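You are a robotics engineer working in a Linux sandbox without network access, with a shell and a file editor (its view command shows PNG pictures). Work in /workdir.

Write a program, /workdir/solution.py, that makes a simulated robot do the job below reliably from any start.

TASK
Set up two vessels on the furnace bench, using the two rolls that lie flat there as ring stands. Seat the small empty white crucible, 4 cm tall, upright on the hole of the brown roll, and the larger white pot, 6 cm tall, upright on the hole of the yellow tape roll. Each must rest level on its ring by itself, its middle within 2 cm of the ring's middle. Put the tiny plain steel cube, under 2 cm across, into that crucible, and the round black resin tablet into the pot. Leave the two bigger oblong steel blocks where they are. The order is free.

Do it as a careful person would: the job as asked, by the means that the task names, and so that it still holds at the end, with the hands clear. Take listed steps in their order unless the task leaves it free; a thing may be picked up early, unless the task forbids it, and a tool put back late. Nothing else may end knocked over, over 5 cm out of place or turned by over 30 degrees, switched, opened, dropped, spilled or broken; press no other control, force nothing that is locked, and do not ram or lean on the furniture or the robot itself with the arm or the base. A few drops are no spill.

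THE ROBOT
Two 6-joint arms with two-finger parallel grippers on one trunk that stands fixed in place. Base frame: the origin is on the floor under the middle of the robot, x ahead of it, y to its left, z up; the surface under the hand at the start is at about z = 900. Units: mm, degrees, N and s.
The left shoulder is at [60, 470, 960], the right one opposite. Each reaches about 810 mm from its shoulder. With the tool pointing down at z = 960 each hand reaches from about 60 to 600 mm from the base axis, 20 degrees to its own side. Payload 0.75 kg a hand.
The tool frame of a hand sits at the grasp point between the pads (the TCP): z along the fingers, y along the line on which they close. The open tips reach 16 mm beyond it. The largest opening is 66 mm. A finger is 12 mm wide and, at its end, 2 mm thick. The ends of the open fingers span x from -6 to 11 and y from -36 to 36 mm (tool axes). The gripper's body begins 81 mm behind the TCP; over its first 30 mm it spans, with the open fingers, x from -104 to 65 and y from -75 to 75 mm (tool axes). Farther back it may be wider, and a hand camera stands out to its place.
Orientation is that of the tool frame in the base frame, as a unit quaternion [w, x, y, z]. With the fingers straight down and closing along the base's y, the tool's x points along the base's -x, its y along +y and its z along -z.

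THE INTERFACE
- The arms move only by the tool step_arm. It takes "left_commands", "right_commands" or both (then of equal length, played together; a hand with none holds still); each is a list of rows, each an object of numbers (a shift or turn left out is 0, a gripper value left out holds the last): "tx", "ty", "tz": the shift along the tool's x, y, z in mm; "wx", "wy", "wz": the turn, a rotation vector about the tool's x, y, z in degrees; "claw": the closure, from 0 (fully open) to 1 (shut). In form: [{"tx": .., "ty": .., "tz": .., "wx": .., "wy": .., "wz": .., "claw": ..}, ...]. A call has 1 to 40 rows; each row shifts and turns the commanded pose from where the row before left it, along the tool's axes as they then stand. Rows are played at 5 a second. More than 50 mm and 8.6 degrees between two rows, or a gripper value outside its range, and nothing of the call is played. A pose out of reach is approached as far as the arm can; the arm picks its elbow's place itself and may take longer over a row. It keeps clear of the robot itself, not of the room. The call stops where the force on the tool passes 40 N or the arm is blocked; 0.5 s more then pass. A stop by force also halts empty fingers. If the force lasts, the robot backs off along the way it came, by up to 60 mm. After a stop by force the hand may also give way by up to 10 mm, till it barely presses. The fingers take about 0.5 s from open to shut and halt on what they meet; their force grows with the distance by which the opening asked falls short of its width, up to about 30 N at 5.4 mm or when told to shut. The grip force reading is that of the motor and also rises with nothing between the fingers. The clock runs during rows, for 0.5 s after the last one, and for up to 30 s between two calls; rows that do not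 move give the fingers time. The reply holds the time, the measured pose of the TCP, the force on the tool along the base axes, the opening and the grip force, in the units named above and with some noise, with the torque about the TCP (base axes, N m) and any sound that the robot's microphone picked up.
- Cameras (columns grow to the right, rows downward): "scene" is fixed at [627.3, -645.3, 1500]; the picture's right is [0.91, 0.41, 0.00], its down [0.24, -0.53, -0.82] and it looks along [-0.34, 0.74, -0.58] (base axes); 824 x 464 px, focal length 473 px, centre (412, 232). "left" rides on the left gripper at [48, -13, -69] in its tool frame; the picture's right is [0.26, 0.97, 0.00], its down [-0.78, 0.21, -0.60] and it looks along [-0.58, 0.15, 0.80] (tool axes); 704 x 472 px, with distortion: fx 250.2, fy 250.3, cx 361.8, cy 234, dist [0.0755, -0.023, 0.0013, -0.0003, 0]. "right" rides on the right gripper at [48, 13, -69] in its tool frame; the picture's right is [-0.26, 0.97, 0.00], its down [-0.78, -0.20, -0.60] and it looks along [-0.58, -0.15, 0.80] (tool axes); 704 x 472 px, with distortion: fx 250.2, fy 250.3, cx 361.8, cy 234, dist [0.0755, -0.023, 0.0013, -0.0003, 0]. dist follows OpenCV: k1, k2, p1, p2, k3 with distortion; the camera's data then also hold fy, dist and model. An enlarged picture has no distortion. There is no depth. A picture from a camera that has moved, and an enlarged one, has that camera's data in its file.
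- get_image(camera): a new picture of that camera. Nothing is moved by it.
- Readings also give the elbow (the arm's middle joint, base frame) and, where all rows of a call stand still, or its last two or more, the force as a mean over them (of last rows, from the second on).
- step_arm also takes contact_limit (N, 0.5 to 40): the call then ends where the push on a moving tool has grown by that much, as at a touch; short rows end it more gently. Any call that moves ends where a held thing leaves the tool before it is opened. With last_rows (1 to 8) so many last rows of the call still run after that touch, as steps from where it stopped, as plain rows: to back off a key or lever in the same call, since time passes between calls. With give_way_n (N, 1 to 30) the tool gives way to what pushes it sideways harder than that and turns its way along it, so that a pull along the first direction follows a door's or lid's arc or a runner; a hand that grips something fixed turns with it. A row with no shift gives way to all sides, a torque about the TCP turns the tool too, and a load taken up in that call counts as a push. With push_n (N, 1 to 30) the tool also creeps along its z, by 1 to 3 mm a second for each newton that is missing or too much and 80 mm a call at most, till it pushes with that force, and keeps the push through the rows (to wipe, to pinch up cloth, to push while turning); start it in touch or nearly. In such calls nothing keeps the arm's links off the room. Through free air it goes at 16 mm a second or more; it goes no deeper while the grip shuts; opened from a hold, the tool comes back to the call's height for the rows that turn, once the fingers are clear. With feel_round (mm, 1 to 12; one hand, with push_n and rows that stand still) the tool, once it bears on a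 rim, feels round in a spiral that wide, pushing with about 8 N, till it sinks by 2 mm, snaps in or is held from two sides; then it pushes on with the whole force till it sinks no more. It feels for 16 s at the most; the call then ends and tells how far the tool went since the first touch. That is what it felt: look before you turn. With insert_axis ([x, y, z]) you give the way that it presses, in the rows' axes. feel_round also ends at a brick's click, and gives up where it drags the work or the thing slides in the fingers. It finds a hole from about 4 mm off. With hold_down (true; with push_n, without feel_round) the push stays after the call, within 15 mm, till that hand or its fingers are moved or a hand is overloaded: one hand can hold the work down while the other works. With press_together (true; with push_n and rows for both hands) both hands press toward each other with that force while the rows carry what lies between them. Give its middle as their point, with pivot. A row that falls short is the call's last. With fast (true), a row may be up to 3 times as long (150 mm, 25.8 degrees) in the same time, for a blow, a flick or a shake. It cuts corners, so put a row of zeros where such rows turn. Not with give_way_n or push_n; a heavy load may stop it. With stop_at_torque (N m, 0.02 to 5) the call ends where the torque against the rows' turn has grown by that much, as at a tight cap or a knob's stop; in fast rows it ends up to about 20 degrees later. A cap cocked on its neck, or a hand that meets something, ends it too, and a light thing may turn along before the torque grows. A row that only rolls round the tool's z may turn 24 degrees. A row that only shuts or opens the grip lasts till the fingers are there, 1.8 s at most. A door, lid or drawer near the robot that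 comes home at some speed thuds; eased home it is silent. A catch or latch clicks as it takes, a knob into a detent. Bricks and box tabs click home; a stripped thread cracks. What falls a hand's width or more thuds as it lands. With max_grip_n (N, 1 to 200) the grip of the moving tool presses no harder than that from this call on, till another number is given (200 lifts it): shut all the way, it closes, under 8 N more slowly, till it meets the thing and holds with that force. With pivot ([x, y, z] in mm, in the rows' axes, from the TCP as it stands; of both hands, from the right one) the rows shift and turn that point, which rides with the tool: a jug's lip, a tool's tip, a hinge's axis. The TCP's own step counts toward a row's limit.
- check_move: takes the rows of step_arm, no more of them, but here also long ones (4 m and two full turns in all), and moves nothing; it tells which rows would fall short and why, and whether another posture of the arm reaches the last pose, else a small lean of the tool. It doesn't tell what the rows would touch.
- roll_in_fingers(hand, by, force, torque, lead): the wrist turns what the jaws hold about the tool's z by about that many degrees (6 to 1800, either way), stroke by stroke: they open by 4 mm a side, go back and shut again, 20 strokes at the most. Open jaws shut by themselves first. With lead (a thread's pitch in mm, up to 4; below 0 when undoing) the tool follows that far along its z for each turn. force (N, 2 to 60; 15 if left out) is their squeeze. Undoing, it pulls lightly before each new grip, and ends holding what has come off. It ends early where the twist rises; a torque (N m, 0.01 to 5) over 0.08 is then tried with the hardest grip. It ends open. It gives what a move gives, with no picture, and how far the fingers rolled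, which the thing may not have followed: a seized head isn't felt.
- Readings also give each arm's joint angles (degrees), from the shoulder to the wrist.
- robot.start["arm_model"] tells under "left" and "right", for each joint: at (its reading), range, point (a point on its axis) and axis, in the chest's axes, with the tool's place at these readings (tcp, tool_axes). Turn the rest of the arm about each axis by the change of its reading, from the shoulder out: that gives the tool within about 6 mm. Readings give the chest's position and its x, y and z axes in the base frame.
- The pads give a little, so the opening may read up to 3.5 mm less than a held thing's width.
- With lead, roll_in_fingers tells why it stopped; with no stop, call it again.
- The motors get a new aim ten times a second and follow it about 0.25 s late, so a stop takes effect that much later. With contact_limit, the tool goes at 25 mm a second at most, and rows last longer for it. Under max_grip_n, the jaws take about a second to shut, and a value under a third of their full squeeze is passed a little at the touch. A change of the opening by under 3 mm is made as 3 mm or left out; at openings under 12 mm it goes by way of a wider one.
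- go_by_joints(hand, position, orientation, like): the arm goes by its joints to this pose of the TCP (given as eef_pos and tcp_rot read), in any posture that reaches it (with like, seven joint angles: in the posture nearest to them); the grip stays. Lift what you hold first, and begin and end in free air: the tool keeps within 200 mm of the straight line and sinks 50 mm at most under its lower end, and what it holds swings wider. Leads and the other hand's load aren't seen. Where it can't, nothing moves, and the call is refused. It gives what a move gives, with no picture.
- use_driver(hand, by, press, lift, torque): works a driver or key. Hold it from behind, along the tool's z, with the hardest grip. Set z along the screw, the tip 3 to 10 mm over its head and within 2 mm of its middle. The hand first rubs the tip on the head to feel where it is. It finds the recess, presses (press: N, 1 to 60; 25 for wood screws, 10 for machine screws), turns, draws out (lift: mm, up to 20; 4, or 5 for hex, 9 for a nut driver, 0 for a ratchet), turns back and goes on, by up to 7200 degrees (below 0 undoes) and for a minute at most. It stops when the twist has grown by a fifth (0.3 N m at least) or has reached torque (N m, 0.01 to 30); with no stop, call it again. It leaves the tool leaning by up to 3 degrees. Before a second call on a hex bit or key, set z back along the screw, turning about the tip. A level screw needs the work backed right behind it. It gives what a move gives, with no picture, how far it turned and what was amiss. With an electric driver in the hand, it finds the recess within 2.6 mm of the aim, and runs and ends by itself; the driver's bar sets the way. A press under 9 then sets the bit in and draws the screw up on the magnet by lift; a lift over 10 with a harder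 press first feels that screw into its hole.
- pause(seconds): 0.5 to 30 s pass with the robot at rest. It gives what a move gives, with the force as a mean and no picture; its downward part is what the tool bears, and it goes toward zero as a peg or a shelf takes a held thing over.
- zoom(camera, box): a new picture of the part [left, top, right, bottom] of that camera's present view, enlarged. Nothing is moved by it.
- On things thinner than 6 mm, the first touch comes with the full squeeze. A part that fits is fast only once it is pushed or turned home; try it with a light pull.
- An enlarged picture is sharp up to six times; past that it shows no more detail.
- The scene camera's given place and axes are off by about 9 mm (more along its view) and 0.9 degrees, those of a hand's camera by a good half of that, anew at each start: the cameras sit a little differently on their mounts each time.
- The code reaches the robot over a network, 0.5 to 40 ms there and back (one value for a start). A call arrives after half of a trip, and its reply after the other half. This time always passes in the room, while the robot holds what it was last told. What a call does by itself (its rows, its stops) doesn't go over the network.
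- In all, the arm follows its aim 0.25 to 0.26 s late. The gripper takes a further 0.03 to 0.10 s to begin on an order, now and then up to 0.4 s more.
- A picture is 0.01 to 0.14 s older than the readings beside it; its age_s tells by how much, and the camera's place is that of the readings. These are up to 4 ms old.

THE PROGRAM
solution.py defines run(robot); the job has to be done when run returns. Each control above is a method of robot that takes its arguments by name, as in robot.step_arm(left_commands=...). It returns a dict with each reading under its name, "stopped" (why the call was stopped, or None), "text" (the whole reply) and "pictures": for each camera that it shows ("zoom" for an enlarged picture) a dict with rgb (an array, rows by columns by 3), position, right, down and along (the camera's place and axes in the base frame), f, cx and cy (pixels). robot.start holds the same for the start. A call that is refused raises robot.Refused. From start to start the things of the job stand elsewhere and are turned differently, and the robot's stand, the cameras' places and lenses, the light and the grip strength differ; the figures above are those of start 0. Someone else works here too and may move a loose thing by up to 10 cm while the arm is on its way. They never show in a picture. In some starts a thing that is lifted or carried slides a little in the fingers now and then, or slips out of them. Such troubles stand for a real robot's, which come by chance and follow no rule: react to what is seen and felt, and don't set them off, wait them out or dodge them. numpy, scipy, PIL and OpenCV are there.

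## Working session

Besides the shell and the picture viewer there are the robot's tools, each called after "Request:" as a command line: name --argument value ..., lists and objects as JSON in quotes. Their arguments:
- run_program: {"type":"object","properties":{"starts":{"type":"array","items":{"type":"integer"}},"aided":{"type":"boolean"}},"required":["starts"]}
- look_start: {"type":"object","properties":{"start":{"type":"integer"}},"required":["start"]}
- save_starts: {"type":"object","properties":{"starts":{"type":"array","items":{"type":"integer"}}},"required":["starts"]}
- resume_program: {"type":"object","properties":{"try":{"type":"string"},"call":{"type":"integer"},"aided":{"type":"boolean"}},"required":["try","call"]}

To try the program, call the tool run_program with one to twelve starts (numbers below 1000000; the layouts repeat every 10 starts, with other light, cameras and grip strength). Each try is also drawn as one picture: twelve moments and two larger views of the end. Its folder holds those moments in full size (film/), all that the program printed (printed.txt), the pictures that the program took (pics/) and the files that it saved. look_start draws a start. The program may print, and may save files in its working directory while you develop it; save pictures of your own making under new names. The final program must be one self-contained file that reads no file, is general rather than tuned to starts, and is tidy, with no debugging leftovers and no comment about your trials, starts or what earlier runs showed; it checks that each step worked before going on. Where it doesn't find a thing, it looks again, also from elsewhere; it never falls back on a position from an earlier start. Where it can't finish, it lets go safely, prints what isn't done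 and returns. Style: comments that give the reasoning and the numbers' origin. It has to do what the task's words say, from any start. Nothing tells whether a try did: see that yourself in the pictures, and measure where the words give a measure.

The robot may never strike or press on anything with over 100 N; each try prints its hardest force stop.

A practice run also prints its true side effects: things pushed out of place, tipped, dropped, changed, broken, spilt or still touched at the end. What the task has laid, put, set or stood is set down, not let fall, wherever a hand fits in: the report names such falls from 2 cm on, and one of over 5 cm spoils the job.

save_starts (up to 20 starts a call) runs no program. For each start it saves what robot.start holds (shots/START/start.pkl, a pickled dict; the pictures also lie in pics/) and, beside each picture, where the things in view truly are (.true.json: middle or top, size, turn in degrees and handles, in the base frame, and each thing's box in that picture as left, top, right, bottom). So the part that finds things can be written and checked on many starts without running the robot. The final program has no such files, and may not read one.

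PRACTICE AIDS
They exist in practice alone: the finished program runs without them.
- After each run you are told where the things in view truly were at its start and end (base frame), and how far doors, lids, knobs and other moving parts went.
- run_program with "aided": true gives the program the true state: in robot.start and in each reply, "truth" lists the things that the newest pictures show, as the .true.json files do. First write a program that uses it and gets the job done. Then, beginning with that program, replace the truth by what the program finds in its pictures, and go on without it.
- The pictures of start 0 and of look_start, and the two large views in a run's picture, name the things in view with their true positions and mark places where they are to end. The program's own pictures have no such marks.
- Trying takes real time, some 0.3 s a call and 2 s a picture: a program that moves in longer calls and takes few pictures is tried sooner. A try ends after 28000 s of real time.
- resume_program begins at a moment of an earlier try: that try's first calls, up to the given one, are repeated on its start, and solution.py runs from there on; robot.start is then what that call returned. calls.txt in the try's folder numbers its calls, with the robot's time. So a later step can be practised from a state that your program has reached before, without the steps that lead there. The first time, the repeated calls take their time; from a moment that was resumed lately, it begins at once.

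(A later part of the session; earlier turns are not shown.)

View /tmp/h1.png

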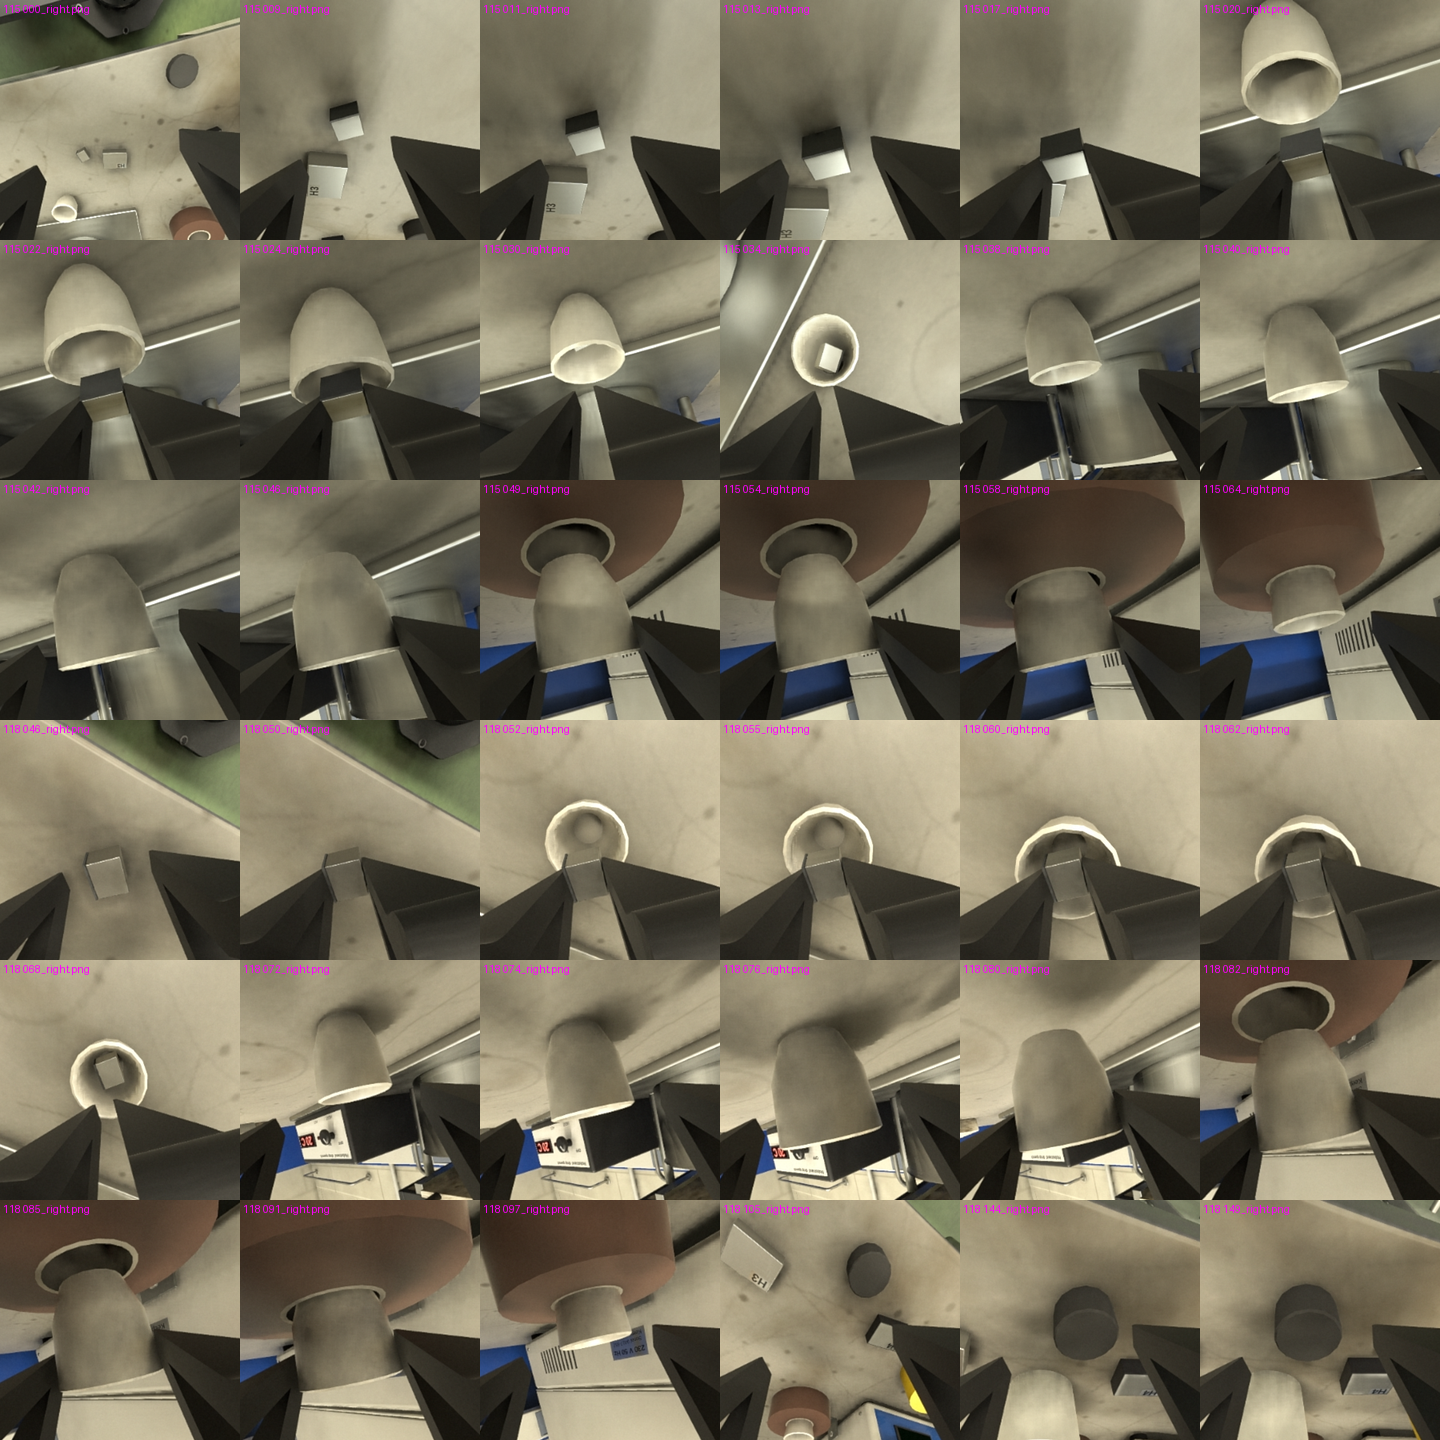

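View /tmp/h2.png

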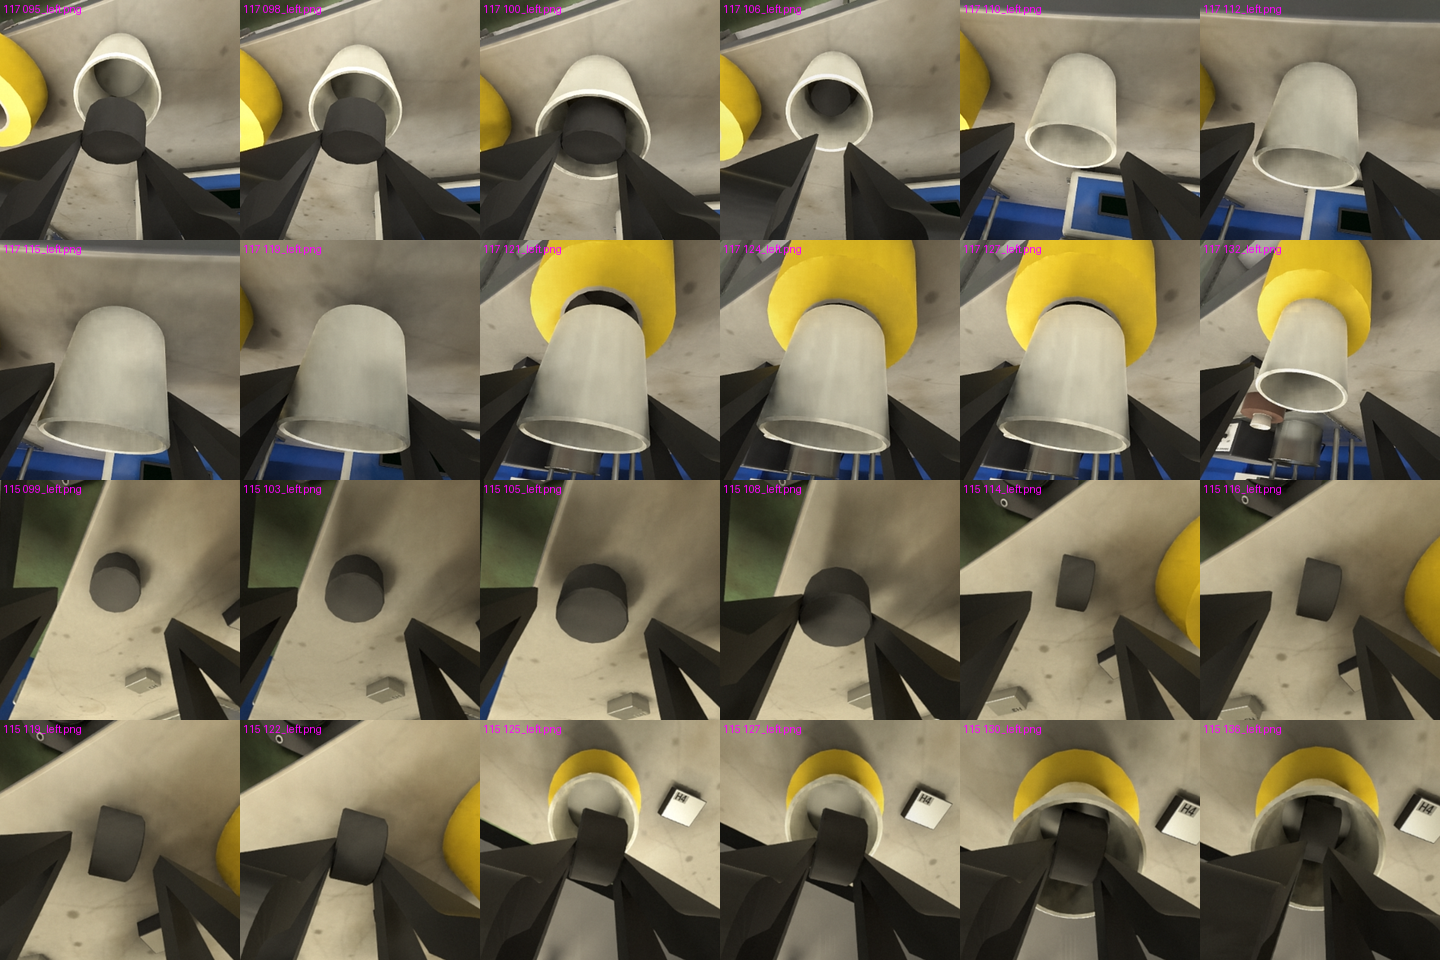

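```bash
cd /workdir && for d in runs/024_* runs/025_*; do cmp solution.py $d/solution.py || echo DIFF $d; done; ls -d runs/024_* runs/025_* | wc -l; grep -n -E "^(import|from) " solution.py
```

```text
20
14:import collections
15:import contextlib
16:import copy
17:import itertools
19:import cv2
20:import numpy as np
21:from scipy.sparse.csgraph import dijkstra
22:from scipy.spatial.transform import Rotation
```

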